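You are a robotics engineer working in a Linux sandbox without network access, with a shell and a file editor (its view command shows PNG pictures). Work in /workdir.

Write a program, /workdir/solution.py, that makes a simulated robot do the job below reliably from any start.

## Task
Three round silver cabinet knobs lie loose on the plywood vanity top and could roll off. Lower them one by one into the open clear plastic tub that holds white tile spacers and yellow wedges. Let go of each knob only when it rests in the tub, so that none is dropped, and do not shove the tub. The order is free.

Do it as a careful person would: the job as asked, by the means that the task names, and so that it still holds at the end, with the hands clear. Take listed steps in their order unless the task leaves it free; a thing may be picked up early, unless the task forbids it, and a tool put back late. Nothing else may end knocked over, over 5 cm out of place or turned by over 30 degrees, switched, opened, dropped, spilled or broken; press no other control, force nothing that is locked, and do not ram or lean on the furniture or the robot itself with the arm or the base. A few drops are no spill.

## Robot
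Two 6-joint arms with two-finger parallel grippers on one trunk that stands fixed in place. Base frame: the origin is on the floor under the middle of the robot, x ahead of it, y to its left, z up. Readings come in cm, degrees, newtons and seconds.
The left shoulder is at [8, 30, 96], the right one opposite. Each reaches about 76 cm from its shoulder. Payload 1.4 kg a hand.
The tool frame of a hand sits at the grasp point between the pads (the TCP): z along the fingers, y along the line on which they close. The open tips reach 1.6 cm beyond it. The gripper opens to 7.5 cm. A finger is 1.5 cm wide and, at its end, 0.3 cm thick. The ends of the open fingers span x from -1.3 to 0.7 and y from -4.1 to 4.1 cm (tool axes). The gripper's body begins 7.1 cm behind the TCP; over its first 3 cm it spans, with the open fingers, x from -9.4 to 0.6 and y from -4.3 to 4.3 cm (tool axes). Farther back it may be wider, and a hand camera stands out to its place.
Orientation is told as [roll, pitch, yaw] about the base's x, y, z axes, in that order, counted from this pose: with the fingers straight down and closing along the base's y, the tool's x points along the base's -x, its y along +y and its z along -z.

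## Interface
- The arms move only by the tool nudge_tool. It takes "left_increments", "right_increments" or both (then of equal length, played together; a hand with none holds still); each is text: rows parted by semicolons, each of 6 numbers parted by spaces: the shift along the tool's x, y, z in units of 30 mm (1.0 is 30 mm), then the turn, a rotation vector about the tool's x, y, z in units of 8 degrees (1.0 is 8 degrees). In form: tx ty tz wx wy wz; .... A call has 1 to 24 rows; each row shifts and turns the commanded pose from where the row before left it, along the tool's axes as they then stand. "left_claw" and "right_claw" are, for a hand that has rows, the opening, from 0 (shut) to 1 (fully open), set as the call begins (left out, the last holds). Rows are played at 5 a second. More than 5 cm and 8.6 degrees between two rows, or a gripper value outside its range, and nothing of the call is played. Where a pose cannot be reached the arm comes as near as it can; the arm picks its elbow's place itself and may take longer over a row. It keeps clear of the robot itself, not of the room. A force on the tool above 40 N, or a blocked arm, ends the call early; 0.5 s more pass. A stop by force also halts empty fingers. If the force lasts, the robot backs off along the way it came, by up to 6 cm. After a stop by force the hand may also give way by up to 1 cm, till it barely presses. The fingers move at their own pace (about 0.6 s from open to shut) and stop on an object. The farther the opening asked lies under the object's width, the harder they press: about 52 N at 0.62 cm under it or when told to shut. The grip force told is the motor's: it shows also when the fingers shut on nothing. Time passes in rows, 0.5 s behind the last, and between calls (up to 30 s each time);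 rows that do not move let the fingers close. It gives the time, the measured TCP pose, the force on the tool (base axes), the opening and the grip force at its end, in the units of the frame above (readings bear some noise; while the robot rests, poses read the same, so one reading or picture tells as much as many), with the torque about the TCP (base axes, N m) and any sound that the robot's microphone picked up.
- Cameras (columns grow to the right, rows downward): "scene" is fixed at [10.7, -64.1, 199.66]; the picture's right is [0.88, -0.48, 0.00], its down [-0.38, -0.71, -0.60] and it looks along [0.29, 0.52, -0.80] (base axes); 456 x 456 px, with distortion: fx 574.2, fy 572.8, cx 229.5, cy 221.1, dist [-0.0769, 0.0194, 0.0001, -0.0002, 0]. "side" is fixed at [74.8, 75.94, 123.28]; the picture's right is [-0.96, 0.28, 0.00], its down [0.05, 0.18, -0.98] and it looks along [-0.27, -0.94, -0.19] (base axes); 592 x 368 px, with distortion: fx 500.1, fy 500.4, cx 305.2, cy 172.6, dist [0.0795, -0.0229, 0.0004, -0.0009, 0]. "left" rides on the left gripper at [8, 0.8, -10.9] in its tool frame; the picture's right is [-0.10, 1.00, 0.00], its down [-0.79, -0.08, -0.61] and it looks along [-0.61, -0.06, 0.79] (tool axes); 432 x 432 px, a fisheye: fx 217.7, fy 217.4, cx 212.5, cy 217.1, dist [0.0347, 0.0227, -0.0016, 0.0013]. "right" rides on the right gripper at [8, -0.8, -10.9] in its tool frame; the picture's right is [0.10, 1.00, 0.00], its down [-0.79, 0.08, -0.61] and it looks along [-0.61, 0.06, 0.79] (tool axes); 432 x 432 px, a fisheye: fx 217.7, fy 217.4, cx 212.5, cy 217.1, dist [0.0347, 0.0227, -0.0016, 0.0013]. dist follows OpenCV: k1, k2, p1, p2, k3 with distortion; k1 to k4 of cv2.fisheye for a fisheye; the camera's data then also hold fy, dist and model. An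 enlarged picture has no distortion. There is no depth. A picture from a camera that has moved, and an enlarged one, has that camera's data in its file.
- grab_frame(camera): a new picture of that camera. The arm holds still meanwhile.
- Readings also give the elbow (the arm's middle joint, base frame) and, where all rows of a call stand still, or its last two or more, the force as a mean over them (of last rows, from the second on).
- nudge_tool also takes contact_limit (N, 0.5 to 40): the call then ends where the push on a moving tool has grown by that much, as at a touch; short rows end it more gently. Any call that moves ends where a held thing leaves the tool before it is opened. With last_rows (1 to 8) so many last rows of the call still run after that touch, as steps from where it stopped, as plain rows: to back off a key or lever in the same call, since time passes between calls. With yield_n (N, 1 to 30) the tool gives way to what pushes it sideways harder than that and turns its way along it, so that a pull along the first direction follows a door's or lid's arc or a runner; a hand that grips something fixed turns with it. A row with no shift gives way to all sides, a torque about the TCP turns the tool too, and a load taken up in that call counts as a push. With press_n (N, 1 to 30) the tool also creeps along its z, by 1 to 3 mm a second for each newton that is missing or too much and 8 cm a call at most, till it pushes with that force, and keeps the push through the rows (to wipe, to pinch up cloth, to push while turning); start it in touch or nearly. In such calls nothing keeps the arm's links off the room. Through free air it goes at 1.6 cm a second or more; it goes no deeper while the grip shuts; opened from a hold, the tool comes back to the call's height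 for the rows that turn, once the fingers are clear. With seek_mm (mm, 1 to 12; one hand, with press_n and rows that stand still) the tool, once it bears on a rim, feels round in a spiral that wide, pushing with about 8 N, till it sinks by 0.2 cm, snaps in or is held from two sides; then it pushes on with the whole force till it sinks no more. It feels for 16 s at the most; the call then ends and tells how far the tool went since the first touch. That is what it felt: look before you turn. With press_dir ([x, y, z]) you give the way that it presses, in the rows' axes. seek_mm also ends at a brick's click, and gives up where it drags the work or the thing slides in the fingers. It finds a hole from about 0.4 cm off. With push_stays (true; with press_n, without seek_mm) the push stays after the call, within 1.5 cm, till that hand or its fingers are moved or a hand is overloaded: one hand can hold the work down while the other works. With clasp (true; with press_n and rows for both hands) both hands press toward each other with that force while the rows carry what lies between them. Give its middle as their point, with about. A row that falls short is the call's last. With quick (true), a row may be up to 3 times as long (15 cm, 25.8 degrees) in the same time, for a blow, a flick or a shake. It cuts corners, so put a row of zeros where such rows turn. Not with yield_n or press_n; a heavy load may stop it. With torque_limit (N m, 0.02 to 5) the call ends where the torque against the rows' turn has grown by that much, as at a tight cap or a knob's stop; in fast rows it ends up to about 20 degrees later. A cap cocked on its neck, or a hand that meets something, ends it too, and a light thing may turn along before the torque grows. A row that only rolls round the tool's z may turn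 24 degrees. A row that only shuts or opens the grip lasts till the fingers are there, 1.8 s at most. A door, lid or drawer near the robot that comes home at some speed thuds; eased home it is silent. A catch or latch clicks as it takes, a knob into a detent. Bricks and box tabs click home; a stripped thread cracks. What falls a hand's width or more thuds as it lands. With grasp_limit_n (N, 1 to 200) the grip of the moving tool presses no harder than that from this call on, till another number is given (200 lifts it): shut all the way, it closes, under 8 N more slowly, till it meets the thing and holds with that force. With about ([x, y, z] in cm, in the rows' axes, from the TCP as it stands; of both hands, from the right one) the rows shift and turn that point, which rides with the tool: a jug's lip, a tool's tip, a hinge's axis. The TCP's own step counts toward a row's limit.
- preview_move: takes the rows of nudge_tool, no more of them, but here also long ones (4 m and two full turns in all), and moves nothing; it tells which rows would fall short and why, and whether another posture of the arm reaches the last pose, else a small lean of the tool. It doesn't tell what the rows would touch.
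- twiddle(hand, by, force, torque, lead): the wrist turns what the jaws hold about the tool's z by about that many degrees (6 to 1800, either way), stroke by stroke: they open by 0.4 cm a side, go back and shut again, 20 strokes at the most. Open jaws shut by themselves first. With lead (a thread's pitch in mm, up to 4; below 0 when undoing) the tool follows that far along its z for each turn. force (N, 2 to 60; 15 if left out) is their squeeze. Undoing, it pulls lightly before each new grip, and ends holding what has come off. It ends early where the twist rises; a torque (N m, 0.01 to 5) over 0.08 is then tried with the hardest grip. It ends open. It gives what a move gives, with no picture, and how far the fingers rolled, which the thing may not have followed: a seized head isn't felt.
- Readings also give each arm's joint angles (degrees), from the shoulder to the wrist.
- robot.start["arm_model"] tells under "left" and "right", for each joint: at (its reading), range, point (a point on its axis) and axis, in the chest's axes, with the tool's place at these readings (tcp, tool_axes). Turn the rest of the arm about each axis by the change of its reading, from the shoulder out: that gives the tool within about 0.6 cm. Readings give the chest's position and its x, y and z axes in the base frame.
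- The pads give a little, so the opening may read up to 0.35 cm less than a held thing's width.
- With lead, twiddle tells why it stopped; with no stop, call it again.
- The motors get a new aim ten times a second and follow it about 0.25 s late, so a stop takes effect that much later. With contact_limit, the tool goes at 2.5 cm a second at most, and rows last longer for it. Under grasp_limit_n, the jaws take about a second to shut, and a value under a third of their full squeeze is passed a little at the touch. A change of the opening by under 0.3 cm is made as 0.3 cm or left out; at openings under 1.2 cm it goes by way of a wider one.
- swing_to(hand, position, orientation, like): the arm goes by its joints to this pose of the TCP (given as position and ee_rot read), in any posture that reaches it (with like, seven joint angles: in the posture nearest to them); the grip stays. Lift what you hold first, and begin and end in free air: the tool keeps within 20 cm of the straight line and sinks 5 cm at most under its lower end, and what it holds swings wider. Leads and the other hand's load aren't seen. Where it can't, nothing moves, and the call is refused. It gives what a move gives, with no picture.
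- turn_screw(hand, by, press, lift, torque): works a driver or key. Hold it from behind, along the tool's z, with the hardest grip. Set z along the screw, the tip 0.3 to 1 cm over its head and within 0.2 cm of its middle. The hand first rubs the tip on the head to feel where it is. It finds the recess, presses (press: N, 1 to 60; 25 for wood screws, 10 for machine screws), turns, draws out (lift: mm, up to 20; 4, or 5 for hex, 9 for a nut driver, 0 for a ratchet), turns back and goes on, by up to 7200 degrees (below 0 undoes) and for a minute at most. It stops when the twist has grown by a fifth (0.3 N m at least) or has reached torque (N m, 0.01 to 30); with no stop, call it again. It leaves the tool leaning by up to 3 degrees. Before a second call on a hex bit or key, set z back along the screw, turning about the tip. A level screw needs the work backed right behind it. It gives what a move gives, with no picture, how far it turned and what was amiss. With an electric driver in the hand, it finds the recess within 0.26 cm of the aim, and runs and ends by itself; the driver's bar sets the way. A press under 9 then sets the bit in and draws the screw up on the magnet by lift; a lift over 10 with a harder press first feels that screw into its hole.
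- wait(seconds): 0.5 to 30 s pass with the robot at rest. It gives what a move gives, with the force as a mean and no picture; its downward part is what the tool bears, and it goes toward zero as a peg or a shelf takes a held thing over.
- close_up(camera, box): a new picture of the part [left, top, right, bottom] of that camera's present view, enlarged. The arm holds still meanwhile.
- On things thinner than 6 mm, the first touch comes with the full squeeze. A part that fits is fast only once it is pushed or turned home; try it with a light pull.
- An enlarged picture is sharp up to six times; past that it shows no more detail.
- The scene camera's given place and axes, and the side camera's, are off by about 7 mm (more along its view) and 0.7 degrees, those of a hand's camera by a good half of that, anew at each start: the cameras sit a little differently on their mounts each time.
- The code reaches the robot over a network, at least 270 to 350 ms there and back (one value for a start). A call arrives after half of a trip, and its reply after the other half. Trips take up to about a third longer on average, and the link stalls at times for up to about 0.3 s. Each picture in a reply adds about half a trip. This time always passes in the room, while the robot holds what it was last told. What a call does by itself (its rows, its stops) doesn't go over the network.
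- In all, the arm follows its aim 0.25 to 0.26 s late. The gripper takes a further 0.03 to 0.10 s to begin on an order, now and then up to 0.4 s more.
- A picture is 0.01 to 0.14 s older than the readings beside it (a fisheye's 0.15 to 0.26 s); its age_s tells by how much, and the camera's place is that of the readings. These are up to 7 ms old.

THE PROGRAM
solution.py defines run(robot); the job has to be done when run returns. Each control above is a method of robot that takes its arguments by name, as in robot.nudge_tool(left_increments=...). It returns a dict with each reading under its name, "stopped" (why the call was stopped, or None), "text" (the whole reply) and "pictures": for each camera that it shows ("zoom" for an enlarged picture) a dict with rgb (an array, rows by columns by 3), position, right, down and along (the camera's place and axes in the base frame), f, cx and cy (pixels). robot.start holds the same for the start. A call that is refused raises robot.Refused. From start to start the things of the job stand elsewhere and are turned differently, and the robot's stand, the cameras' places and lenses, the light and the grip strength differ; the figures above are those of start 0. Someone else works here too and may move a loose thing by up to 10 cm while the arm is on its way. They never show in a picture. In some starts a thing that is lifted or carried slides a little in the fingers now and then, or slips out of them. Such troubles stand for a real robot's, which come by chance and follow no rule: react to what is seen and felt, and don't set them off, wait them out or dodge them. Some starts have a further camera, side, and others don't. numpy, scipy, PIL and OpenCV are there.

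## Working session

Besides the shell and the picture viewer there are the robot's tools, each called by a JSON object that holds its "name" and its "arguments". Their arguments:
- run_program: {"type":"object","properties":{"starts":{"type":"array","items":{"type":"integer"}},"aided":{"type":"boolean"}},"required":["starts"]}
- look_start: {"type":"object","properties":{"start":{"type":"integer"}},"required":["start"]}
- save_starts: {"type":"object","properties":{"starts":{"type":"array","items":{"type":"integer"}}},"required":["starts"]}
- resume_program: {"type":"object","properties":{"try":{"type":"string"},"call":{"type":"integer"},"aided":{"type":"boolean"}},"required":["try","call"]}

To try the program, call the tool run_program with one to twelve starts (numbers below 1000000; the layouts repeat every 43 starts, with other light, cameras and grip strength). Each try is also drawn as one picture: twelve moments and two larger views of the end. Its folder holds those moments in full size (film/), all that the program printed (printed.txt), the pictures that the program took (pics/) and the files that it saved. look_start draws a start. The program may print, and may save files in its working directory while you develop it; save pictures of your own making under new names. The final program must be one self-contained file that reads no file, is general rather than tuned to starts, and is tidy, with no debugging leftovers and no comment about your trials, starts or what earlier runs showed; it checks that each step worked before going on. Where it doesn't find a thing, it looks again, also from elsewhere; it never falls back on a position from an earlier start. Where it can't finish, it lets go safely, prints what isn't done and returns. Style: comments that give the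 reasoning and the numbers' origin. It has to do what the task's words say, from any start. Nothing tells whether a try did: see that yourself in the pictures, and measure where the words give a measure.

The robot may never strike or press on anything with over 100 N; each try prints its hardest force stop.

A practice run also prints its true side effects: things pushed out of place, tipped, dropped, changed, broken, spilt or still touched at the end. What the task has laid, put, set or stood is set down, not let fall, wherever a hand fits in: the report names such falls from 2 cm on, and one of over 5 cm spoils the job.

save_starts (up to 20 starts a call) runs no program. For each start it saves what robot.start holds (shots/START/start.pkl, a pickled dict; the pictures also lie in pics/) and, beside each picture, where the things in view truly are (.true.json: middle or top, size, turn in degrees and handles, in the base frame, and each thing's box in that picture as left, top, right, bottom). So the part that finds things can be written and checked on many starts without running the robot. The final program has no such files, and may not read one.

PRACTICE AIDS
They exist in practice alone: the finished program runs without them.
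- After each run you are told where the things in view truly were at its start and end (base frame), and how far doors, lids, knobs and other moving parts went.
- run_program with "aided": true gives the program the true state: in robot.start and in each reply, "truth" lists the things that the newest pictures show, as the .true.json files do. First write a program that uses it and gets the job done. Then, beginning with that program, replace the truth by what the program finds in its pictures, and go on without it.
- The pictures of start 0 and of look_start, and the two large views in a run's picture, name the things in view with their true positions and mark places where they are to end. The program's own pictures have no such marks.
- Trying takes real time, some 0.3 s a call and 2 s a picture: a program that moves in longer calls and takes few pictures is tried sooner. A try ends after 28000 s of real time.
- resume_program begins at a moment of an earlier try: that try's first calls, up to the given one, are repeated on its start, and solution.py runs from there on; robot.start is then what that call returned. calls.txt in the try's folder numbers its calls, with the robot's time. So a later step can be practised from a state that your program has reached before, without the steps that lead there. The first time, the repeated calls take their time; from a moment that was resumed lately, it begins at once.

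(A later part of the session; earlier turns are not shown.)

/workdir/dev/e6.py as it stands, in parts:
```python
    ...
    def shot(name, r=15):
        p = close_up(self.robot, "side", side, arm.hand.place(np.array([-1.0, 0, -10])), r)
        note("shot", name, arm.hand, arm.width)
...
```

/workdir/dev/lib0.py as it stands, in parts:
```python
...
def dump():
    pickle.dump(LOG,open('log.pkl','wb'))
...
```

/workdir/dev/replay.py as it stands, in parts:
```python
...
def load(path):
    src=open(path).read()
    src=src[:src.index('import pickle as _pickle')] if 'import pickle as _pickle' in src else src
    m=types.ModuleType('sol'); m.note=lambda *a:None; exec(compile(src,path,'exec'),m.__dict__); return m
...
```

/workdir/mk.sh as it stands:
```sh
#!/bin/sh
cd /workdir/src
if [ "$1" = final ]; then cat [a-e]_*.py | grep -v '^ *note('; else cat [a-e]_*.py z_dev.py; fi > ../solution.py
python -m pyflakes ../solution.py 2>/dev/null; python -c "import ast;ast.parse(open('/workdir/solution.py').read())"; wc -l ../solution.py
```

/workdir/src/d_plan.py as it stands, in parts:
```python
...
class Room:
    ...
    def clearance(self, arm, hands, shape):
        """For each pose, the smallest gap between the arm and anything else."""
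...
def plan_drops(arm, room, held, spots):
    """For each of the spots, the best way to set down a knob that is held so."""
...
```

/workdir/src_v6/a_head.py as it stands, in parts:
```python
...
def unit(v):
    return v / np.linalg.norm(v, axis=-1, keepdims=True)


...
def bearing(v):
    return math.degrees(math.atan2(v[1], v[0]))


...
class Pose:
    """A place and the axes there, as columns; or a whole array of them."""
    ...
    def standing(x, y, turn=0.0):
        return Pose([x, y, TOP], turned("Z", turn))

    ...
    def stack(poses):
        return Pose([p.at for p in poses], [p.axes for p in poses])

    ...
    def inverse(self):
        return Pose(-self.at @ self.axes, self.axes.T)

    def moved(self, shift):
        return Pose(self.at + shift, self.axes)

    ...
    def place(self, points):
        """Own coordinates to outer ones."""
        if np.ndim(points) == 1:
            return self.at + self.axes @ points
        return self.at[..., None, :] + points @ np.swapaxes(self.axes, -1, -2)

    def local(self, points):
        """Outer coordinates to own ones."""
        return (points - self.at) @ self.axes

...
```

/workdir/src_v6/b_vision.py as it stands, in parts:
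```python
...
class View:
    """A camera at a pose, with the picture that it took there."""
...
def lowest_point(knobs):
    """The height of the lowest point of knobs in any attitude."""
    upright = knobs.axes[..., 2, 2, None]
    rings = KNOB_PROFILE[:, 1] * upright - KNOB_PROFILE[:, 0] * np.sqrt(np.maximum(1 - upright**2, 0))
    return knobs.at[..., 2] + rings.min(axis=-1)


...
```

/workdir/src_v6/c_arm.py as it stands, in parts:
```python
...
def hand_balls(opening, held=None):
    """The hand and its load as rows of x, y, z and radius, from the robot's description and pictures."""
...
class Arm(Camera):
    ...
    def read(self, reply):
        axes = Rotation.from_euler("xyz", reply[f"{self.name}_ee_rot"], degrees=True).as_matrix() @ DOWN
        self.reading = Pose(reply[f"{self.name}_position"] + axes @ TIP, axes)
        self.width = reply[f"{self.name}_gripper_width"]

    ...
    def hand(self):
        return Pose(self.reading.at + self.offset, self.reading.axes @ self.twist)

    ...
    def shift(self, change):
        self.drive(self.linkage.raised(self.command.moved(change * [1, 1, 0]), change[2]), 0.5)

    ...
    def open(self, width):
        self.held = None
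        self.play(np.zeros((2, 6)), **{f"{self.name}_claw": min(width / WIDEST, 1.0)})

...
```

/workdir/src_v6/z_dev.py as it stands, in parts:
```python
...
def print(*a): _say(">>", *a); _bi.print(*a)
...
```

```bash
cd /workdir && ./mk.sh && cat dev/replay.py | head -60; cat runs/040_start25/pics/189_left.json; echo; cat runs/040_start25/pics/188_zoom.json; echo; grep -n "note(" src/*.py | cut -c1-200; ls shots | head -30; cat dev/lib.py | head -40
```

```text
1717 ../solution.py
"""replay(run, upto, sol=None): run a solution against the logged replies; returns (module, job, frames) when call upto+1 is asked or hook fires"""
import pickle, glob, types, sys, os, numpy as np
np.set_printoptions(precision=2, suppress=True, linewidth=200)
class Stop(BaseException): pass
def load(path):
    src=open(path).read()
    src=src[:src.index('import pickle as _pickle')] if 'import pickle as _pickle' in src else src
    m=types.ModuleType('sol'); m.note=lambda *a:None; exec(compile(src,path,'exec'),m.__dict__); return m
def rundir(run): return sorted(glob.glob('/workdir/runs/*'+run))[-1]
def calls(run): return [e for e in pickle.load(open(rundir(run)+'/log.pkl','rb')) if e[0]!='note']
class Mock:
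    class Refused(Exception): pass
    def __init__(s,L,upto): s.L,s.n,s.upto,s.start=L,0,upto,L[0][2]
    def __getattr__(s,name):
        def call(**kw):
            if s.n>=s.upto or s.n+1>=len(s.L): raise Stop
            s.n+=1; assert s.L[s.n][0]==name,(s.n,name,s.L[s.n][0]); return s.L[s.n][2]
        return call
def replay(run,upto,sol=None,patch=None):
    m=load(sol or rundir(run)+'/solution.py'); r=Mock(calls(run),upto); job=m.Job(r)
    job.withdraw_=job.withdraw
    if patch: patch(m,job,r)
    try: job.run()
    except Stop: pass
    return m,job,r
{"position": [40.17, 0.18, 100.56], "right": [-0.1168, 0.9931, -0.0097], "down": [-0.1066, -0.0028, 0.9943], "along": [0.9874, 0.1172, 0.1062], "f": 217.7, "cx": 212.5, "cy": 217.1, "fy": 217.4, "dist": [0.0347, 0.0227, -0.0016, 0.0013], "model": "fisheye", "age_s": 0.199}
{"position": [40.17, 0.18, 100.56], "right": [-0.1168, 0.9931, -0.0097], "down": [-0.1065, -0.0028, 0.9943], "along": [0.9874, 0.1172, 0.1061], "f": 923.7, "cx": 200.0, "cy": 266.1, "age_s": 0.207}
src/b_vision.py:424:    note("stayed", area[beyond < 0].sum(), area[(beyond > 0) & (beyond < 10)].sum())
src/e_job.py:88:            note("mount", arm.name, measured, arm.mount.at - arm.told_mount.at)
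src/e_job.py:92:            note("via", arm.name, via)
src/e_job.py:139:        note("box", box, quality)
src/e_job.py:171:        note("tub", camera.name, tub, quality)
src/e_job.py:196:            note("candidate", camera.name, knob, quality)
src/e_job.py:223:            note("ways", knob, [(way[0].name, way[1] and way[1].strokes, round(float(way[2].max()), 2)) for way in ways])
src/e_job.py:240:            note("task", knob, arm.name, push and push.strokes, SPOTS[spot], tries, reach)
src/e_job.py:252:            note("other", other, score, quality)
src/e_job.py:254:        note("sight", arm.name, seen, quality, arm.hand)
src/e_job.py:290:        note("learnt", arm.offset, np.degrees(Rotation.from_matrix(arm.twist).as_rotvec()))
src/e_job.py:297:        note("pick", arm.name, plan.hand, plan.score)
src/e_job.py:335:            note("rim", grip_point(arm.hand.inverse() @ knob), arm.hand.at - grip_pose(knob, axes).at, arm.lead)
src/e_job.py:367:            note("held", grip_point(held), np.degrees(np.arccos(seen.axes[:, 2] @ knob.axes[:, 2])), quality, arm.width)
src/e_job.py:376:        note("shut", arm.width)
src/e_job.py:385:            note("shut", arm.width)
src/e_job.py:410:            note("lower", arm.hand.at, arm.lead, gap, creep)
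src/e_job.py:428:        note("tub sight", seen, quality, self.room.tub, arm.hand, arm.doubt)
src/e_job.py:435:        note("learnt", arm.offset, np.degrees(Rotation.from_matrix(arm.twist).as_rotvec()))
src/e_job.py:455:        note("drop", near[best], plans.hand[best], plans.hover[best], plans.score[best])
src/e_job.py:514:        note("look", self.scene.close_up(self.room.tub.at, 11) and 0)
src/e_job.py:521:        note("stowed", knob, seen, quality)
src/z_dev.py:16:def note(*args):
0
1
10
11
12
13
14
15
16
17
18
19
2
3
4
5
6
7
8
9
import glob

for _f in ('a_head','b_vision','c_arm','d_plan'): exec(compile(open(f'/workdir/src/{_f}.py').read(),_f,'exec'))
from common import *
np.set_printoptions(precision=2,suppress=True,linewidth=200)
def overlay(shape,pose,half=None,size=500,extra=None):
    v=shape.view; P,uv,n=shape.drawn(pose); c=(uv.min(0)+uv.max(0))/2; h=(uv.max(0)-uv.min(0)).max()*0.7 if half is None else half*v.scale(pose.at); k=size/2/h
    M=np.array([[k,0,size/2-k*c[0]],[0,k,size/2-k*c[1]]]); im=cv2.warpAffine(v.rgb.astype(np.uint8),M,(size,size),flags=cv2.INTER_CUBIC)
    for u,m in zip((uv-c)*k+size/2,n):
        cv2.circle(im,tuple(int(round(x)) for x in u),2,(0,255,0),-1); cv2.line(im,tuple(int(round(x)) for x in u),tuple(int(round(x)) for x in u+5*m),(0,0,255),1)
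    if extra is not None:
        for u in (v.project(extra)-c)*k+size/2: cv2.circle(im,tuple(int(round(x)) for x in u),1,(255,0,255),-1)
    return im
def rim(pose,inset=0,z=7.8):
    h=TUB_HALF-inset; r=TUB_CORNER-inset; P=[]
    for k,(sx,sy) in enumerate(((1,1),(-1,1),(-1,-1),(1,-1))):
        for a in np.linspace(k*90,k*90+90,6): P.append([(h[0]-r)*sx+r*math.cos(math.radians(a)),(h[1]-r)*sy+r*math.sin(math.radians(a)),z])
    P=np.array(P); Q=np.roll(P,-1,0); out=[]
    for a,b in zip(P,Q): out+=list(np.linspace(a,b,max(2,int(np.linalg.norm(a-b)/0.5))))
    return pose.place(np.array(out))
```

```bash
cd /workdir && cat > dev/picreplay.py <<'EOF'
"""picreplay.py RUN drop,list fail,list [solution]: replay an unlogged run from its pictures alone"""
import sys, glob, json, pickle, types, os, cv2, numpy as np, math
sys.path.insert(0,'/workdir/dev')
np.set_printoptions(precision=2, suppress=True, linewidth=200)
run=sys.argv[1]; drop={int(a) for a in sys.argv[2].split(',') if a}; fails=[float(a) for a in sys.argv[3].split(',') if a]
src=''.join(open(f).read() for f in sorted(glob.glob((sys.argv[4] if len(sys.argv)>4 else '/workdir/src_v6')+'/[a-e]_*.py')))
m=types.ModuleType('sol'); exec(compile(src,'sol','exec'),m.__dict__)
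def fmt(a):
    if isinstance(a, m.Pose):
        z = a.axes[:, 2]
        if z[2] > 0.9: return "<%s yaw%.0f ax%s>" % (a.at, m.bearing(a.axes[:, 0]), np.degrees(z[:2]).round(1))
        return "<%s h%.0f t%.1f>" % (a.at, m.bearing(z), math.degrees(math.acos(np.clip(-z[2], -1, 1))))
    if isinstance(a, (float, np.floating)): return "%.2f" % a
    return str(a)
m.note=lambda *a: a[0] not in ('via',) and print(R.last,*map(fmt,a))
files=sorted(glob.glob('/workdir/runs/%s/pics/*.png'%run))
def pic(f):
    p=json.load(open(f[:-3]+'json')); p['rgb']=cv2.imread(f)[...,::-1].copy(); return p
start=pickle.load(open(glob.glob('/workdir/shots/0/start.pkl')[0],'rb')); start=dict(start)
start['pictures']={os.path.basename(f)[4:-4]:pic(f) for f in files if os.path.basename(f).startswith('000')}
s=os.path.join('/workdir/shots',run.split('start')[1],'start.pkl')
if os.path.exists(s): start=pickle.load(open(s,'rb'))
queue=[f for f in files if int(os.path.basename(f)[:3]) not in drop|{0}]
class Stop(BaseException): pass
class Robot:
    class Refused(Exception): pass
    last=0
    def __init__(s): s.start=start
    def next(s,name):
        if not queue: raise Stop
        f=queue.pop(0); s.last=int(os.path.basename(f)[:3]); assert f.endswith(name+'.png'),(f,name)
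        return {'pictures':{name:pic(f)}}
    def grab_frame(s,camera): return s.next(camera)
    def close_up(s,camera,box):
        if camera=='scene' and sys._getframe(4).f_code.co_name=='stow': return None
        return s.next('zoom')
R=Robot()
def take(self,shot):
    p=shot(); self.reading=m.View(p).pose@self.told_mount.inverse(); self.command=self.reading
    return m.View(p,self.hand@self.mount)
m.Arm.take=take
def drive(self,command,step): self.command=self.reading=command
m.Arm.drive=drive
def opn(self,w): self.held=None; self.width=w
def shut(self,f): self.width=3.04
m.Arm.open=opn; m.Arm.shut=shut
def descend(self,arm,floor):
    gap=m.lowest_point(arm.hand@arm.held)-floor; arm.shift(-gap*m.UP); print('DESCENDED',fmt(arm.hand),fmt(arm.hand@arm.held),'in tub',self.room.tub.local((arm.hand@arm.held).place(m.KNOB_MIDDLE)), 'stowed',[k.place(m.KNOB_MIDDLE) for k in self.room.stowed],'clear',self.room.clearance(arm,m.Pose.stack([arm.hand]),m.hand_balls(3.8,arm.held)))
    return fails.pop(0)
m.Job.descend=descend
cs=m.Job.choose_spot
def choose_spot(self,arm,barred):
    r=m.plan_drops(arm,self.room,arm.held,m.SPOTS).score; spot=cs(self,arm,barred)
    print('SPOT',spot,'offset',arm.offset)
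    if len(self.room.stowed)==2: print(np.maximum(r,-9).reshape(11,13).round(1))
    return spot
m.Job.choose_spot=choose_spot
src_note_look=None
job=m.Job(R)
oc=job.scene.close_up
job.scene.close_up=lambda p,r: None if sys._getframe(1).f_code.co_name=='stow' else oc(p,r)
try: job.run()
except Stop: pass
EOF
```

```text
(no output)
```

{"name": "save_starts", "arguments": {"starts": [20,22,25]}}

```text
shots/20: start.pkl, pics/000_scene.true.json, pics/000_right.true.json, pics/000_left.true.json, pics/000_side.true.json
shots/22: start.pkl, pics/000_scene.true.json, pics/000_right.true.json, pics/000_left.true.json, pics/000_side.true.json
shots/25: start.pkl, pics/000_scene.true.json, pics/000_right.true.json, pics/000_left.true.json, pics/000_side.true.json
```

```bash
cd /workdir && OMP_NUM_THREADS=1 python dev/picreplay.py 040_start25 230 0,0,2,2,0 2>&1 | cut -c1-260 | grep -v "candidate\|^[0-9]* rim\|^[0-9]* shut" | tail -130
```

```text
104 pick left <[54.47 19.19 89.6 ] h-13 t40.0> 2.50
104 pick left <[54.47 19.19 89.6 ] h-13 t40.0> 2.50
108 sight left <[54.65 19.38 89.69] yaw0 ax[ 0.7 -0.2]> 0.50 <[54.41 19.27 95.81] h-12 t46.8>
108 learnt [ 0.54 -0.84  1.36] [-0.13 -3.72  0.16]
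109 sight left <[54.47 19.19 89.61] yaw0 ax[0.1 0.1]> 0.54 <[54.24 19.08 95.71] h-12 t47.4>
109 pick left <[54.41 19.21 89.6 ] h-13 t40.0> 2.50
114 sight left <[54.38 19.4  89.71] yaw0 ax[-0.1  0.3]> 0.51 <[54.69 19.11 92.67] h-13 t43.5>
116 sight left <[54.33 19.43 89.61] yaw0 ax[0.1 0. ]> 0.46 <[54.53 19.41 91.56] h-12 t42.4>
121 sight left <[54.43 19.31 89.6 ] yaw0 ax[-0.4  0. ]> 0.52 <[54.16 19.41 89.78] h-12 t40.3>
126 held [-0.38 -0.01  0.02] 0.78 0.40 3.04
126 ways <[49.41 31.95 89.6 ] yaw-0 ax[ 0. -0.]> [('left', None, 0.46), ('right', None, -inf), ('left', 6, 0.34), ('right', 0, -inf)]
SPOT [-3.75  2.4   2.98] offset [ 0.54 -0.84  1.21]
126 drop [-3.75  2.4   2.98] <[64.23 -2.55 93.06] h-10 t56.5> <[ 64.13  -2.49 100.88] h-11 t62.9> 0.49
131 held [-0.32 -0.   -0.05] 0.90 0.38 3.04
132 tub sight <[60.69  0.13 89.37] yaw-170 ax[ 0.2 -0.8]> 0.51 <[60.23 -0.79 89.6 ] yaw-171 ax[ 0. -0.]> <[ 56.16  -0.85 100.94] h-11 t62.6> 1.50
132 learnt [ 0.04 -1.62  1.44] [ 0.01 -3.7  -0.21]
132 ways <[49.41 31.95 89.6 ] yaw-0 ax[ 0. -0.]> [('left', None, 0.38), ('right', None, -inf), ('left', 6, 0.38), ('right', 0, -inf)]
SPOT [-3.75  2.4   2.98] offset [ 0.04 -1.62  1.44]
132 drop [-3.75  2.4   2.98] <[64.34 -2.51 93.05] h-10 t56.5> <[ 64.24  -2.44 100.87] h-11 t62.9> 0.47
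135 tub sight <[60.35 -0.67 89.67] yaw-171 ax[-0.2  0.2]> 0.54 <[60.23 -0.79 89.6 ] yaw-170 ax[ 0. -0.]> <[ 63.84  -2.47 101.3 ] h-11 t63.0> 0.86
135 learnt [-0.05 -1.78  1.35] [-0.06 -3.49 -0.09]
135 drop [-3.75  2.4   2.98] <[64.33 -2.54 93.05] h-10 t56.5> <[ 64.23  -2.47 100.87] h-11 t62.9> 0.48
138 tub sight <[60.13 -0.83 89.6 ] yaw-171 ax[-0.   0.1]> 0.57 <[60.23 -0.79 89.6 ] yaw-171 ax[ 0. -0.]> <[64.29 -2.56 98.28] h-11 t60.5> 0.00
138 learnt [ 0.05 -1.76  1.35] [-0.12 -3.46  0.  ]
140 tub sight <[60.26 -0.76 89.63] yaw-171 ax[-0.4 -0. ]> 0.46 <[60.23 -0.79 89.6 ] yaw-171 ax[ 0. -0.]> <[64.36 -2.5  96.09] h-10 t58.6> 0.00
140 learnt [ 0.05 -1.79  1.29] [-0.08 -3.14 -0.08]
141 held [-0.28  0.   -0.11] 0.12 0.27 3.04
DESCENDED <[64.26 -2.46 93.09] h-10 t55.8> <[64.43 -2.49 93.  ] yaw4 ax[-15.3   2.4]> in tub [-3.63  2.29  4.26] stowed [array([-0.94,  0.01,  3.66])] clear [0.93]
152 stowed <[64.43 -2.49 93.  ] yaw4 ax[-15.3   2.4]> <[64.39 -2.49 92.74] yaw-0 ax[-5.7 -1.7]> 0.46
152 look None
158 box <[ 49.25 -16.25  89.6 ] yaw95 ax[0. 0.]> 0.52
159 tub scene <[60.26 -0.77 89.6 ] yaw-170 ax[ 0. -0.]> 0.48
159 stayed 49.00 0.00
160 ways <[49.41 31.95 89.6 ] yaw-0 ax[ 0. -0.]> [('left', None, 0.42), ('right', None, -inf), ('left', 6, 0.37), ('right', 0, -inf)]
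160 task <[49.41 31.95 89.6 ] yaw-0 ax[ 0. -0.]> left None [-3.75 -2.4   3.08] 0 63.90
160 pick left <[49.34 31.94 89.6 ] h3 t40.0> 2.50
160 pick left <[49.34 31.94 89.6 ] h3 t40.0> 2.50
163 sight left <[48.87 30.58 89.46] yaw-0 ax[0.4 0.2]> 0.55 <[49.28 32.   95.44] h2 t47.5>
163 learnt [ 0.57 -0.44  1.44] [-0.19 -3.43  0.04]
165 sight left <[49.43 31.95 89.59] yaw-0 ax[0.  0.1]> 0.55 <[49.81 33.35 95.59] h3 t47.8>
165 pick left <[49.36 31.95 89.6 ] h3 t40.0> 2.50
170 sight left <[49.32 32.03 89.73] yaw-0 ax[ 0.3 -0.2]> 0.56 <[49.68 31.91 93.23] h2 t45.0>
172 sight left <[49.23 32.07 89.64] yaw-0 ax[ 0.2 -0.1]> 0.52 <[49.25 31.92 91.29] h2 t42.4>
180 sight left <[49.3  32.09 89.65] yaw-0 ax[-0.6  0.1]> 0.51 <[49.12 32.   89.83] h2 t39.6>
184 held [-0.19  0.   -0.15] 0.58 0.43 3.04
SPOT [-3.75 -2.4   3.08] offset [ 0.57 -0.44  1.24]
[[-9.  -4.5 -5.5  0.4 -6.3 -6.6 -8.5 -9.  -9.  -9.  -9.  -9.  -9. ]
 [-9.  -2.9 -3.4 -0.7 -5.4 -6.4 -8.1 -9.  -9.  -9.  -9.  -9.  -9. ]
 [-9.  -1.8 -2.4 -1.4 -5.6 -9.  -9.  -9.  -9.  -9.  -9.  -4.4 -9. ]
 [-9.  -1.  -1.9 -2.5 -9.  -9.  -9.  -9.  -9.  -4.7 -3.5 -2.1 -9. ]
 [-9.  -9.  -1.4 -9.  -9.  -9.  -9.  -9.  -9.  -3.2 -1.9 -1.1 -9. ]
 [-9.  -9.  -9.  -2.2 -9.  -9.  -9.  -9.  -9.  -1.8 -0.2 -0.6 -9. ]
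 [-9.  -9.  -9.  -1.8 -2.8 -9.  -9.  -9.  -3.1 -1.8 -0.3 -0.7 -9. ]
 [-9.  -9.  -9.  -9.  -9.  -3.3 -9.  -9.  -2.9 -1.7 -1.1 -1.7 -9. ]
 [-9.  -9.  -9.  -9.  -9.  -9.  -9.  -9.  -9.  -9.  -9.  -9.  -9. ]
 [-9.  -9.  -9.  -9.  -9.  -9.  -9.  -9.  -9.  -9.  -9.  -9.  -9. ]
 [-9.  -9.  -9.  -9.  -9.  -9.  -9.  -9.  -9.  -9.  -9.  -9.  -9. ]]
184 drop [-3.75 -2.4   3.08] <[63.7   2.22 93.22] h10 t56.5> <[ 63.58   2.3  100.94] h8 t61.8> 0.40
188 held [-0.16  0.01 -0.17] 0.60 0.38 3.04
189 tub sight <[60.37 -1.49 90.3 ] yaw-171 ax[-1. -3.]> 0.30 <[60.23 -0.79 89.6 ] yaw-171 ax[ 0. -0.]> <[ 55.15   1.43 101.53] h7 t61.6> 1.50
189 learnt [0.57 0.73 0.48] [ 0.89 -2.22 -1.99]
SPOT [-3.75 -2.4   3.08] offset [0.57 0.73 0.48]
[[-9.  -4.5 -5.6  0.3 -6.3 -6.6 -8.5 -9.  -9.  -9.  -9.  -9.  -9. ]
 [-9.  -3.  -3.6 -0.8 -5.4 -6.5 -8.1 -9.  -9.  -9.  -9.  -9.  -9. ]
 [-9.  -1.8 -2.5 -1.5 -5.6 -9.  -9.  -9.  -9.  -9.  -9.  -4.4 -9. ]
 [-9.  -1.2 -2.1 -2.5 -9.  -9.  -9.  -9.  -9.  -4.7 -3.5 -2.2 -9. ]
 [-9.  -9.  -9.  -9.  -9.  -9.  -9.  -9.  -9.  -3.2 -1.9 -1.2 -9. ]
 [-9.  -9.  -9.  -2.2 -9.  -9.  -9.  -9.  -9.  -1.8 -0.2 -0.6 -9. ]
 [-9.  -9.  -9.  -9.  -9.  -9.  -9.  -9.  -3.1 -1.8 -0.2 -0.8 -9. ]
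 [-9.  -9.  -9.  -9.  -9.  -3.2 -9.  -3.4 -2.8 -1.7 -1.1 -1.7 -9. ]
 [-9.  -9.  -9.  -9.  -9.  -9.  -9.  -9.  -9.  -9.  -9.  -9.  -9. ]
 [-9.  -9.  -9.  -9.  -9.  -9.  -9.  -9.  -9.  -9.  -9.  -9.  -9. ]
 [-9.  -9.  -9.  -9.  -9.  -9.  -9.  -9.  -9.  -9.  -9.  -9.  -9. ]]
189 drop [-3.75 -2.4   3.08] <[63.77  2.23 93.29] h10 t59.5> <[ 63.65   2.31 101.01] h8 t64.8> 0.34
191 tub sight <[61.11 -0.81 89.49] yaw-168 ax[-0.7 -0.2]> 0.30 <[60.23 -0.79 89.6 ] yaw-171 ax[ 0. -0.]> <[ 63.26   2.18 101.33] h7 t64.7> 0.85
191 drop [-3.75 -2.4   3.08] <[63.77  2.23 93.29] h10 t59.5> <[ 63.65   2.31 101.01] h8 t64.8> 0.34
201 tub sight <[60.6  -0.93 89.89] yaw-170 ax[ 0.  -0.2]> 0.34 <[60.23 -0.79 89.6 ] yaw-171 ax[ 0. -0.]> <[64.3   2.39 98.54] h9 t63.3> 0.85
201 learnt [0.2  0.89 0.19] [ 0.96 -2.21 -2.13]
203 tub sight <[60.19 -0.89 89.54] yaw-170 ax[ 0.  -0.3]> 0.29 <[60.23 -0.79 89.6 ] yaw-170 ax[ 0. -0.]> <[63.63  2.52 97.56] h9 t62.3> 0.00
204 held [-0.16 -0.   -0.18] 0.21 0.27 3.04
DESCENDED <[63.59  2.55 93.35] h10 t59.5> <[63.65  2.56 93.21] yaw7 ax[-19.4  -3.7]> in tub [-3.66 -2.68  4.45] stowed [array([-0.94,  0.01,  3.66]), array([-3.73,  2.37,  4.04])] clear [0.37]
Setback: the knob did not come to rest on the wedges.
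220 tub scene <[60.27 -0.76 89.6 ] yaw-170 ax[ 0. -0.]> 0.45
220 stayed 46.81 0.00
SPOT [0.75 3.2  3.03] offset [0.2  0.89 0.19]
[[-9.  -4.8 -5.7  0.2 -6.3 -6.7 -8.6 -9.  -9.  -9.  -9.  -9.  -9. ]
 [-9.  -3.2 -3.7 -0.9 -5.5 -6.5 -8.1 -9.  -9.  -9.  -9.  -9.  -9. ]
 [-9.  -2.1 -2.6 -1.6 -5.6 -9.  -9.  -9.  -9.  -9.  -9.  -4.5 -9. ]
 [-9.  -9.  -2.2 -2.7 -9.  -9.  -9.  -9.  -9.  -4.7 -3.5 -2.3 -9. ]
 [-9.  -9.  -9.  -9.  -9.  -9.  -9.  -9.  -9.  -3.3 -1.8 -1.3 -9. ]
 [-9.  -9.  -9.  -2.3 -9.  -9.  -9.  -9.  -9.  -1.8 -0.4 -0.7 -9. ]
 [-9.  -9.  -9.  -9.  -9.  -9.  -9.  -9.  -3.1 -1.8 -0.3 -0.8 -9. ]
 [-9.  -9.  -1.4 -9.  -9.  -3.4 -9.  -3.4 -2.8 -1.6 -1.  -1.7 -9. ]
 [-9.  -9.  -9.  -9.  -9.  -9.  -9.  -3.4 -9.  -9.  -9.  -9.  -9. ]
 [-9.  -9.  -9.  -9.  -9.  -9.  -9.  -9.  -9.  -9.  -9.  -9.  -9. ]
 [-9.  -9.  -9.  -9.  -9.  -9.  -9.  -9.  -9.  -9.  -9.  -9.  -9. ]]
220 drop [0.75 3.2  3.03] <[60.13 -4.37 93.33] h-80 t64.0> <[ 59.98  -4.32 101.1 ] h-77 t68.0> -0.31
223 held [ 0.75  0.86 -0.04] 0.87 0.18 3.04
223 held [-0.1   0.01 -0.23] 9.71 0.40 3.04
224 tub sight <[60.   -3.04 87.47] yaw-174 ax[ 0.5 -0.8]> 0.32 <[60.23 -0.79 89.6 ] yaw-170 ax[ 0. -0.]> <[ 56.91   3.51 101.04] h-67 t61.2> 1.50
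224 drop [0.75 3.2  3.03] <[60.13 -4.42 93.33] h-80 t64.0> <[ 59.98  -4.37 101.11] h-77 t68.0> -0.32
227 tub sight <[59.76 -1.44 87.87] yaw-174 ax[ 0.7 -0.6]> 0.39 <[60.23 -0.79 89.6 ] yaw-170 ax[ 0. -0.]> <[ 60.7   -4.03 100.74] h-67 t61.5> 1.50
227 learnt [0.54 1.65 1.95] [ 0.72 -2.87 -1.84]
227 drop [0.75 3.2  3.03] <[59.89 -4.41 93.33] h-80 t64.0> <[ 59.75  -4.35 101.11] h-77 t68.1> -0.27
231 tub sight <[60.35 -0.78 89.81] yaw-173 ax[ 0.1 -0.5]> 0.38 <[60.23 -0.79 89.6 ] yaw-174 ax[ 0. -0.]> <[ 60.5   -3.99 100.45] h-68 t61.2> 0.22
231 learnt [0.4  1.72 1.76] [ 0.73 -3.26 -1.92]
231 drop [0.75 3.2  3.03] <[59.94 -4.41 93.33] h-80 t64.0> <[ 59.8   -4.35 101.11] h-77 t68.0> -0.31
234 tub sight <[60.3  -0.88 89.59] yaw-173 ax[0.1 0.3]> 0.34 <[60.23 -0.79 89.6 ] yaw-173 ax[ 0. -0.]> <[60.69 -4.14 98.27] h-68 t61.0> 0.11
234 learnt [0.31 1.77 1.76] [ 0.65 -3.07 -1.76]
236 tub sight <[60.29 -1.5  89.85] yaw-171 ax[0.  0.6]> 0.29 <[60.23 -0.79 89.6 ] yaw-173 ax[ 0. -0.]> <[60.65 -3.97 96.  ] h-68 t59.2> 0.00
DESCENDED <[48.92 32.03 89.89] h3 t39.2> <[48.84 32.03 89.72] yaw-10 ax[ 1.9 -0.2]> in tub [  7.09 -34.     1.02] stowed [array([-0.94,  0.01,  3.66]), array([-3.73,  2.37,  4.04])] clear [-0.63]
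Traceback (most recent call last):
  File "/workdir/dev/picreplay.py", line 62, in <module>
    try: job.run()
         ~~~~~~~^^
  File "sol", line 1213, in run
  File "sol", line 1646, in stow
  File "sol", line 1631, in lower_into_tub
  File "sol", line 1579, in sight_tub
  File "sol", line 730, in look
  File "/workdir/dev/picreplay.py", line 39, in take
    p=shot(); self.reading=m.View(p).pose@self.told_mount.inverse(); self.command=self.reading
  File "sol", line 730, in <lambda>
  File "/workdir/dev/picreplay.py", line 33, in grab_frame
    def grab_frame(s,camera): return s.next(camera)
                                     ~~~~~~^^^^^^^^
  File "/workdir/dev/picreplay.py", line 31, in next
    f=queue.pop(0); s.last=int(os.path.basename(f)[:3]); assert f.endswith(name+'.png'),(f,name)
                                                                ~~~~~~~~~~^^^^^^^^^^^^^
AssertionError: ('/workdir/runs/040_start25/pics/237_zoom.png', 'left')
```

```bash
cd /workdir && python - <<'EOF'
s=open('dev/picreplay.py').read()
s=s.replace("src_note_look=None","""if os.environ.get('MULTI'):
    st=m.Job.sight_tub; mt=m.match_tub
    def match_tub(view,guesses,knobs,tilt):
        if len(guesses)==1:
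            out=[]
            for dy in (-3.6,-2.4,-1.2,0,1.2,2.4,3.6):
                p,q=mt(view,[guesses[0].moved(guesses[0].axes[:,1]*dy)],knobs,tilt); out.append('%s %.2f'%(guesses[0].local(p.at).round(1),q))
            print('   MULTI',R.last,' | '.join(out))
        return mt(view,guesses,knobs,tilt)
    m.match_tub=match_tub""")
open('dev/picreplay.py','w').write(s)
EOF
(MULTI=1 OMP_NUM_THREADS=1 python dev/picreplay.py 040_start25 "" 0,0,2,2,0 2>&1 | cut -c1-260 | grep "MULTI\|DESC\|Error" > /tmp/a25.txt &
MULTI=1 OMP_NUM_THREADS=1 python dev/picreplay.py 040_start22 "" 0,0,2,0 2>&1 | cut -c1-260 | grep "MULTI\|DESC\|Error\|tub sight\|drop\|learnt\|Setb\|stowed" > /tmp/a22.txt; wait); cat /tmp/a25.txt; echo; cat /tmp/a22.txt
```

```text
   MULTI 47 [ 0.1 -4.4 -0.1] 0.39 | [-0.  -1.9  0.1] 0.38 | [ 0.4 -1.7 -0.6] 0.39 | [ 0.1  0.5 -0.3] 0.63 | [ 0.1  0.5 -0.4] 0.64 | [-0.3  3.   0.1] 0.38 | [-0.3  3.   0.1] 0.37
   MULTI 51 [ 0.3 -2.7 -0.4] 0.31 | [ 0.3 -2.7 -0.4] 0.30 | [ 0.1 -0.3 -0.1] 0.66 | [ 0.1 -0.3 -0.1] 0.66 | [-0.1  2.1 -0.1] 0.30 | [-0.2  2.1  0.2] 0.30 | [0.1 4.5 0.1] 0.33
   MULTI 54 [ 0.  -2.5 -0.5] 0.31 | [ 0.  -2.5 -0.5] 0.33 | [-0.  -0.1 -0.1] 0.69 | [-0.  -0.1 -0.1] 0.68 | [-2.7  1.5 -2.6] 0.22 | [0.1 2.3 0.5] 0.30 | [-0.4  4.7  0.2] 0.31
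   MULTI 57 [ 0.1 -2.5 -0.3] 0.26 | [ 0.1 -2.5 -0.4] 0.27 | [ 0.1 -0.2  0. ] 0.69 | [ 0.1 -0.2  0. ] 0.69 | [-2.5  1.2 -1.7] 0.17 | [0.3 2.2 0.7] 0.32 | [0.2 4.7 0.2] 0.32
DESCENDED <[60.22 -1.02 92.8 ] h8 t43.0> <[60.26 -1.02 92.66] yaw6 ax[-2.9  0.3]> in tub [0.05 0.22 3.95] stowed [] clear [1.21]
   MULTI 132 [ 1.1 -3.2  0.4] 0.20 | [-0.9 -1.8 -0.2] 0.24 | [-0.6 -0.8 -0.2] 0.52 | [-0.6 -0.8 -0.2] 0.51 | [0.4 1.2 0.6] 0.28 | [-2.5  1.3 -0.9] 0.23 | [-0.8  4.  -0.1] 0.24
   MULTI 135 [-0.5 -2.6 -0.6] 0.13 | [-1.1 -1.8 -0.7] 0.23 | [-0.2 -0.2  0. ] 0.54 | [-0.1 -0.1  0.1] 0.54 | [-0.4  0.2 -0.2] 0.35 | [0.6 2.2 1.1] 0.27 | [-3.   3.1 -2.1] 0.18
   MULTI 138 [ 0.1 -2.4 -0.1] 0.20 | [ 1.3 -2.7  1.4] 0.29 | [0.1 0.  0. ] 0.57 | [0.1 0.  0. ] 0.57 | [0.1 0.  0. ] 0.57 | [-1.   2.1 -1.1] 0.32 | [-1.   2.1 -1.1] 0.32
   MULTI 140 [-0.3 -2.7 -0.9] 0.21 | [ 1.2 -2.7  0.8] 0.21 | [-0.  -0.1  0. ] 0.47 | [-0. -0.  0.] 0.46 | [-0. -0.  0.] 0.45 | [-1.2  2.1 -0.6] 0.30 | [-1.2  2.1 -0.7] 0.29
DESCENDED <[64.26 -2.46 93.09] h-10 t55.8> <[64.43 -2.49 93.  ] yaw4 ax[-15.3   2.4]> in tub [-3.63  2.29  4.26] stowed [array([-0.94,  0.01,  3.66])] clear [0.93]
   MULTI 189 [ 0.6 -3.8  0.4] 0.31 | [-0.8 -1.6 -0.1] 0.51 | [-0.7 -1.6 -0. ] 0.48 | [-0.   0.7  0.7] 0.30 | [1.3 0.9 1. ] 0.29 | [0.9 3.3 0.3] 0.33 | [0.9 3.3 0.3] 0.32
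   MULTI 191 [-0.6 -4.5 -0.7] 0.23 | [-0.2 -2.3 -0.5] 0.37 | [-0.3 -2.1 -0.5] 0.39 | [-0.9  0.2 -0.1] 0.30 | [-0.9  0.2 -0.1] 0.30 | [-1.3  2.7 -0.1] 0.32 | [ 1.8  2.5 -0.2] 0.24
   MULTI 201 [-0.5 -2.4 -0.5] 0.42 | [-0.7 -2.2 -0.6] 0.62 | [-0.7 -2.1 -0.6] 0.63 | [-0.3  0.2  0.3] 0.34 | [-0.4  0.2  0.3] 0.33 | [ 2.4  2.6 -0.1] 0.37 | [ 2.2  2.6 -0.2] 0.37
   MULTI 203 [-0.4 -4.5 -0.4] 0.20 | [-0.3 -2.3 -0.9] 0.59 | [-0.3 -2.3 -0.9] 0.59 | [ 0.1  0.1 -0.1] 0.29 | [ 0.   0.1 -0.1] 0.28 | [ 0.2  2.5 -0.7] 0.22 | [-2.   3.8 -2.1] 0.22
DESCENDED <[63.59  2.55 93.35] h10 t59.5> <[63.65  2.56 93.21] yaw7 ax[-19.4  -3.7]> in tub [-3.66 -2.68  4.45] stowed [array([-0.94,  0.01,  3.66]), array([-3.73,  2.37,  4.04])] clear [0.37]
   MULTI 224 [ 1.  -1.5 -1.3] 0.47 | [ 1.  -1.5 -1.3] 0.48 | [ 0.7  0.6 -1.8] 0.29 | [ 0.6  2.2 -2.1] 0.32 | [ 0.6  2.3 -2.1] 0.39 | [ 0.5  3.3 -0.5] 0.22 | [ 0.5  3.3 -0.5] 0.22
   MULTI 227 [ 0.2 -1.8 -0.8] 0.42 | [ 0.3 -1.7 -0.8] 0.43 | [ 0.5 -0.6 -1.5] 0.47 | [ 0.6  0.6 -1.7] 0.39 | [ 0.6  0.7 -1.8] 0.39 | [ 0.   2.3 -0.2] 0.27 | [ 0.3  3.5 -1. ] 0.26
   MULTI 230 [-0.5 -2.   1. ] 0.39 | [-0.4 -1.9  1. ] 0.39 | [-0.4 -1.9  1. ] 0.38 | [-0.3  0.4  0.4] 0.35 | [-0.5  1.3  0.3] 0.33 | [-0.5  1.3  0.3] 0.30 | [-0.   3.9 -0.8] 0.28
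   MULTI 231 [ 0.1 -2.2  0.2] 0.41 | [ 0.1 -2.   0.1] 0.42 | [ 0.2 -0.4 -0.2] 0.38 | [ 0.   0.7 -0.4] 0.35 | [ 0.   0.7 -0.4] 0.35 | [ 0.   0.7 -0.4] 0.33 | [-0.2  3.4  0.2] 0.21
   MULTI 234 [ 0.1 -3.8  0. ] 0.32 | [ 0.1 -2.5  0.6] 0.36 | [ 0.  -1.1  0.5] 0.31 | [-0.1 -0.1  0.3] 0.30 | [-0.1 -0.1  0.3] 0.30 | [-0.4  3.8  0.4] 0.26 | [-0.4  3.9  0.4] 0.27
   MULTI 236 [ 0.2 -3.3  0.4] 0.29 | [ 0.2 -3.3  0.4] 0.26 | [ 0.1 -0.3  0.4] 0.28 | [-0.2 -0.1  0.8] 0.27 | [-0.3  0.1  0.8] 0.29 | [-0.3  0.1  0.8] 0.29 | [0.2 4.4 0.1] 0.26
DESCENDED <[60.36 -2.86 93.24] h-70 t57.7> <[60.37 -2.88 93.08] yaw-82 ax[-5.4 16.5]> in tub [0.07 1.83 4.34] stowed [array([-0.94,  0.01,  3.66]), array([-3.73,  2.37,  4.04])] clear [0.09]
   MULTI 258 [-0.6 -4.1  1.1] 0.59 | [-1.6 -3.9  0.6] 0.39 | [-0.1 -1.3  0.8] 0.19 | [-4.9 -1.  -0.8] 0.15 | [0.3 1.  1.3] 0.47 | [-2.1  2.1  0.8] 0.17 | [-0.6  3.3  1.6] 0.27
   MULTI 263 [ 0.4 -2.5  0.5] 0.43 | [ 0.3 -2.4  0.6] 0.41 | [ 0.5 -1.9  0.1] 0.47 | [ 0.3 -0.2 -0.7] 0.28 | [ 0.3  0.  -0.7] 0.28 | [0.1 2.7 0. ] 0.19 | [ 0.   3.8 -1.2] 0.20
   MULTI 266 [ 0.5 -3.1  0.8] 0.43 | [ 0.5 -3.   0.8] 0.40 | [ 0.5 -2.9  0.7] 0.46 | [ 0.2  0.1 -0.1] 0.28 | [ 0.1  1.6 -0.4] 0.27 | [ 0.1  2.4 -0.5] 0.27 | [ 0.2  5.9 -1.6] 0.26
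   MULTI 268 [ 0.3 -3.2  0.8] 0.55 | [ 0.3 -3.2  0.8] 0.51 | [ 0.3 -3.2  0.8] 0.50 | [-0.1 -0.6  0.5] 0.33 | [-0.1 -0.4  0.5] 0.30 | [-0.2  2.4  0.1] 0.26 | [-0.   3.8 -0.5] 0.28
DESCENDED <[48.96 32.04 89.91] h3 t39.3> <[48.93 32.04 89.74] yaw-10 ax[ 0.8 -0.3]> in tub [  7.17 -33.96   1.04] stowed [array([-0.94,  0.01,  3.66]), array([-3.73,  2.37,  4.04])] clear [-0.61]
AssertionError: ('/workdir/runs/040_start25/pics/269_zoom.png', 'left')

24 learnt [-0.19 -0.77  0.63] [ 0.47 -1.35 -0.44]
28 learnt [-0.35 -0.82  0.63] [ 0.71 -1.31 -0.62]
43 drop [0.   0.8  2.92] <[62.83  0.3  93.  ] h18 t49.0> <[ 62.72   0.24 100.88] h19 t56.1> 0.24
   MULTI 49 [ 0.1 -2.7 -0.4] 0.35 | [ 0.1 -0.6 -0.3] 0.73 | [ 0.1 -0.6 -0.3] 0.73 | [ 0.1 -0.6 -0.3] 0.73 | [ 0.1 -0.6 -0.3] 0.73 | [ 0.1 -0.6 -0.3] 0.73 | [ 0.1 -0.5 -0.3] 0.71
49 tub sight <[64.14  0.79 89.3 ] yaw107 ax[0.2 0.8]> 0.73 <[63.58  0.48 89.6 ] yaw108 ax[0. 0.]> <[ 55.29  -2.63 101.27] h19 t55.8> 1.50
49 learnt [-0.94 -1.26  0.81] [ 0.55 -1.74 -0.31]
49 drop [0.   0.8  2.92] <[62.89  0.25 93.03] h18 t50.5> <[ 62.79   0.19 100.91] h19 t57.6> -0.04
   MULTI 53 [-0.7 -2.3 -0.5] 0.26 | [ 0.2 -2.  -0.8] 0.34 | [-0.3  0.1  0. ] 0.72 | [-0.3  0.1  0. ] 0.72 | [-0.3  0.1  0. ] 0.74 | [-0.3  0.1  0. ] 0.73 | [-0.3  0.5  0.1] 0.51
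53 tub sight <[63.55  0.15 89.62] yaw107 ax[-0.4 -0.4]> 0.72 <[63.58  0.48 89.6 ] yaw107 ax[0. 0.]> <[ 62.85   0.16 101.56] h19 t57.9> 0.87
53 learnt [-0.84 -0.88  0.79] [ 0.65 -1.36 -0.45]
53 drop [0.   0.8  2.92] <[62.89  0.25 93.03] h18 t50.5> <[ 62.79   0.19 100.91] h19 t57.6> 0.06
   MULTI 57 [-0.4 -2.  -0.6] 0.26 | [0. 0. 0.] 0.74 | [0. 0. 0.] 0.74 | [0. 0. 0.] 0.74 | [0. 0. 0.] 0.74 | [0. 0. 0.] 0.74 | [0.4 2.5 0.9] 0.30
57 tub sight <[63.54  0.47 89.63] yaw107 ax[ 0.4 -0. ]> 0.74 <[63.58  0.48 89.6 ] yaw107 ax[0. 0.]> <[62.87  0.1  99.  ] h19 t55.3> 0.00
57 learnt [-0.85 -0.87  0.76] [ 0.71 -1.65 -0.54]
   MULTI 59 [ 0.1 -5.3 -0.4] 0.25 | [0. 0. 0.] 0.73 | [0. 0. 0.] 0.73 | [0. 0. 0.] 0.74 | [0. 0. 0.] 0.74 | [0. 0. 0.] 0.74 | [0.5 2.5 0.7] 0.28
59 tub sight <[63.53  0.48 89.62] yaw107 ax[ 0.2 -0.1]> 0.74 <[63.58  0.48 89.6 ] yaw107 ax[0. 0.]> <[62.99  0.22 96.17] h18 t52.9> 0.00
59 learnt [-0.82 -0.87  0.73] [ 0.79 -1.75 -0.65]
DESCENDED <[62.94  0.17 93.08] h18 t50.3> <[63.12  0.25 92.98] yaw16 ax[-16.4  -5.6]> in tub [-0.09  0.78  4.24] stowed [] clear [0.62]
76 stowed <[63.12  0.25 92.98] yaw16 ax[-16.4  -5.6]> <[63.37  0.45 92.49] yaw0 ax[ 1.2 -7.5]> 0.53
AssertionError: ('/workdir/runs/040_start22/pics/096_scene.png', 'zoom')
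```

```bash
cd /workdir && ls runs | tr '\n' ' ' | cut -c1-3000; python - <<'EOF'
import pickle
L=pickle.load(open('runs/041_start25/log.pkl','rb'))
for i,e in enumerate(L):
    if e[0]=='note' and e[1] in('tub sight','mount','held','stowed'):
        print(e[1],e[2]); 
        if e[1]=='tub sight':
            print([t for t in L[i-1][2]['truth'] if 'knob' in t['name'] or 'tub' in t['name']]); break
EOF
cat dev/common.py | head -50
```

```text
002_start0 003_start0 004_start0 005_start1 005_start18 006_start1 006_start2 006_start3 007_start1 007_start18 007_start2 007_start3 007_start4 007_start8 008_start1 009_start0 010_start1 010_start2 010_start4 011_start2 012_start2 013_start2 014_start2 015_start13 015_start19 015_start2 015_start6 016_start2 017_start2 018_start0 018_start16 018_start3 018_start5 019_start0 020_start0 020_start14 020_start16 020_start7 021_start0 021_start14 021_start16 021_start19 021_start6 021_start9 022_start14 023_start14 024_start0 025_start14 026_start14 026_start19 026_start5 026_start9 027_start1 027_start10 027_start2 027_start3 027_start4 027_start8 028_start11 028_start12 028_start13 028_start15 028_start17 028_start18 029_start18 030_start18 031_start18 032_start43 032_start48 032_start52 032_start55 032_start57 032_start62 033_start48 034_start105 034_start48 034_start55 034_start57 034_start86 034_start95 035_start48 036_start44 036_start45 036_start46 036_start47 036_start49 036_start50 036_start51 036_start53 037_start54 037_start56 037_start58 037_start59 037_start60 037_start61 037_start87 037_start91 038_start97 039_start101 039_start102 039_start129 039_start130 039_start138 039_start148 039_start92 039_start99 040_start20 040_start21 040_start22 040_start23 040_start24 040_start25 041_start20 041_start22 041_start25 042_start25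 043_start25 044_start25 
mount ['left', True, array([ 0.33159168, -0.17656162,  0.23414974])]
mount ['right', True, array([-0.39398508,  0.48078755,  0.69475806])]
held [array([-0.25999795,  0.02510217, -0.12963125]), np.float64(0.043756029549070916), 0.3890807541495884, 2.85]
held [array([-0.28195797,  0.01721883, -0.11373636]), np.float64(0.3743224771790248), 0.38099598750801084, 2.85]
tub sight [(array([60.11139203, -1.32374707, 89.2524491 ]), array([[-0.98803374,  0.14863243,  0.04120353],
       [-0.14836527, -0.98888714,  0.00948491],
       [ 0.04215541,  0.00325823,  0.99910575]])), 0.6011855602264404, (array([60.22758709, -0.79154778, 89.6       ]), array([[-0.98499853,  0.17256273,  0.        ],
       [-0.17256273, -0.98499853, -0.        ],
       [-0.        ,  0.        ,  1.        ]])), (array([ 52.14022109,  -2.42600108, 101.20562509]), array([[-0.65849864, -0.14614782,  0.73825494],
       [-0.05832104,  0.98792272,  0.14355262],
       [-0.75031873,  0.05147341, -0.65906926]])), 1.5]
[{'name': 'cabinet knob', 'centre': [56.0, 26.3, 90.8], 'size': [3.2, 3.2, 2.5], 'yaw': -86.0, 'tilt': 0, 'foot_top_z': [89.6, 92.1]}, {'name': 'clear plastic tub', 'centre': [59.3, 0.3, 93.5], 'size': [13.5, 15.0, 7.8], 'yaw': -170.0, 'tilt': 0, 'foot_top_z': [89.6, 97.4]}, {'name': 'cabinet knob', 'centre': [50.9, -1.2, 102.5], 'size': [3.2, 3.2, 2.5], 'yaw': 125.0, 'tilt': 10, 'foot_top_z': [100.9, 104.0]}, {'name': 'cabinet knob', 'centre': [53.6, 20.0, 90.8], 'size': [3.2, 3.2, 2.5], 'yaw': 10.0, 'tilt': 0, 'foot_top_z': [89.6, 92.1]}]
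import pickle, json, glob, os, numpy as np, cv2
def load(s):
    d=pickle.load(open(f'/workdir/shots/{s}/start.pkl','rb'))
    th={}
    for f in sorted(glob.glob(f'/workdir/shots/{s}/pics/*.true.json')):
        cam=f.split('_')[-1].split('.')[0]
        th[cam]=json.load(open(f))['things']
    return d,th
def starts():
    return sorted(int(x) for x in os.listdir('/workdir/shots'))
def save(name,im): cv2.imwrite('/workdir/v/'+name,cv2.cvtColor(im,cv2.COLOR_RGB2BGR))
def tile(ims,n):
    h=max(i.shape[0] for i in ims); w=max(i.shape[1] for i in ims)
    rows=(len(ims)+n-1)//n
    o=np.zeros((rows*h,n*w,3),np.uint8)
    for k,i in enumerate(ims): o[k//n*h:k//n*h+i.shape[0],k%n*w:k%n*w+i.shape[1]]=i
    return o
```

```bash
cd /workdir && cat > dev/mktub.py <<'EOF'
"""collect logged hand-camera tub sights with truth -> dev/tubset.pkl"""
import sys; sys.path.insert(0,'/workdir/dev')
from lib import *
out=[]
for d in sorted(glob.glob('/workdir/runs/0[2-9]*')):
    if int(os.path.basename(d)[:3])<26 or not os.path.exists(d+'/log.pkl'): continue
    L=pickle.load(open(d+'/log.pkl','rb')); st=L[0][2]
    if 'arm_model' not in st: continue
    class R: start=st
    try: arms={n:Arm(R,n) for n in ('left','right')}
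    except Exception as e: print(d,e); continue
    n=0; last=None; held=None; k=0
    for e in L[1:]:
        if e[0]!='note': n+=1; last=e; continue
        if e[1]=='mount': a=arms[e[2][0]]; a.mount=a.told_mount.moved(e[2][2])
        if e[1]=='held': held=e[2][0]
        if e[1]=='tub sight' and len(e[2])==5:
            seen,q,tub,hand,doubt=e[2]; name=last[1]['camera']; r=last[2]
            if 'truth' not in r or name not in arms: continue
            tt=[t for t in r['truth'] if 'tub' in t['name']]; kk=[t for t in r['truth'] if 'knob' in t['name']]
            if not tt: continue
            T=Pose.standing(*tt[0]['centre'][:2],tt[0]['yaw']); hand=Pose(*hand); tub=Pose(*tub)
            holding=r[name+'_gripper_width']<3.5
            hk=min(kk,key=lambda t:np.linalg.norm(np.array(t['centre'])-hand.at)) if holding else None
            stowed=[]
            for t in kk:
                c=np.array(t['centre'])
                if t is not hk and np.all(np.abs(T.local(c)[:2])<TUB_HALF) and c[2]<95.5: stowed.append((T.local(c)-[0,0,1.25],np.eye(3)))
            cam=hand@arms[name].mount
            out.append(dict(run=os.path.basename(d),n=n,pic=r['pictures'][name],cam=(cam.at,cam.axes),tub=(tub.at,tub.axes),seen=seen,q=q,doubt=doubt,hand=(hand.at,hand.axes),stowed=stowed,
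                true=(T.at,T.axes),held=hand.place(held) if holding and held is not None else None,trueheld=None if hk is None else hk['centre'],tilt=None if hk is None else hk['tilt'])); k+=1
    print(d,k)
pickle.dump(out,open('/workdir/dev/tubset.pkl','wb')); print(len(out))
EOF
OMP_NUM_THREADS=1 python dev/mktub.py | tail -3; cat > dev/tb1.py <<'EOF'
import sys; sys.path.insert(0,'/workdir/dev')
from lib import *
S=pickle.load(open('/workdir/dev/tubset.pkl','rb'))
E=[];Q=[];P=[]
for s in S:
    if s['held'] is None: continue
    e=(s['held']-s['seen'][0])-(np.array(s['trueheld'])-s['true'][0]); p=(s['held']-s['tub'][0])-(np.array(s['trueheld'])-s['true'][0])
    h=unit(s['hand'][1][:,2]*[1,1,0]); B=np.array([h,np.cross(UP,h),UP])
    E.append(B@e);Q.append(s['q']);P.append(np.r_[B@p,s['doubt']])
    if np.linalg.norm(e[:2])>1.2: print(s['run'],s['n'],round(s['q'],2),B@e,B@p,round(s['doubt'],1),len(s['stowed']))
E=np.array(E);Q=np.array(Q);P=np.array(P)
print(len(E),np.median(E,0),E.std(0))
for lo,hi in((0,.3),(.3,.35),(.35,.4),(.4,.45),(.45,.5),(.5,.6),(.6,1)):
    k=(Q>=lo)&(Q<hi); print(lo,hi,k.sum(),np.percentile(np.linalg.norm(E[k,:2],axis=1),[50,90,100]))
k=P[:,3]>=1.5; print('prior error at first sight',k.sum(),np.percentile(np.linalg.norm(P[k,:2],axis=1),[50,90,97,100]),P[k].std(0))
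EOF
python dev/tb1.py
```

```text
Traceback (most recent call last):
  File "/workdir/dev/mktub.py", line 23, in <module>
    holding=r[name+'_gripper_width']<3.5
            ~^^^^^^^^^^^^^^^^^^^^^^^
KeyError: 'right_gripper_width'
Traceback (most recent call last):
  File "/workdir/dev/tb1.py", line 3, in <module>
    S=pickle.load(open('/workdir/dev/tubset.pkl','rb'))
                  ~~~~^^^^^^^^^^^^^^^^^^^^^^^^^^^^^^^^
FileNotFoundError: [Errno 2] No such file or directory: '/workdir/dev/tubset.pkl'
```

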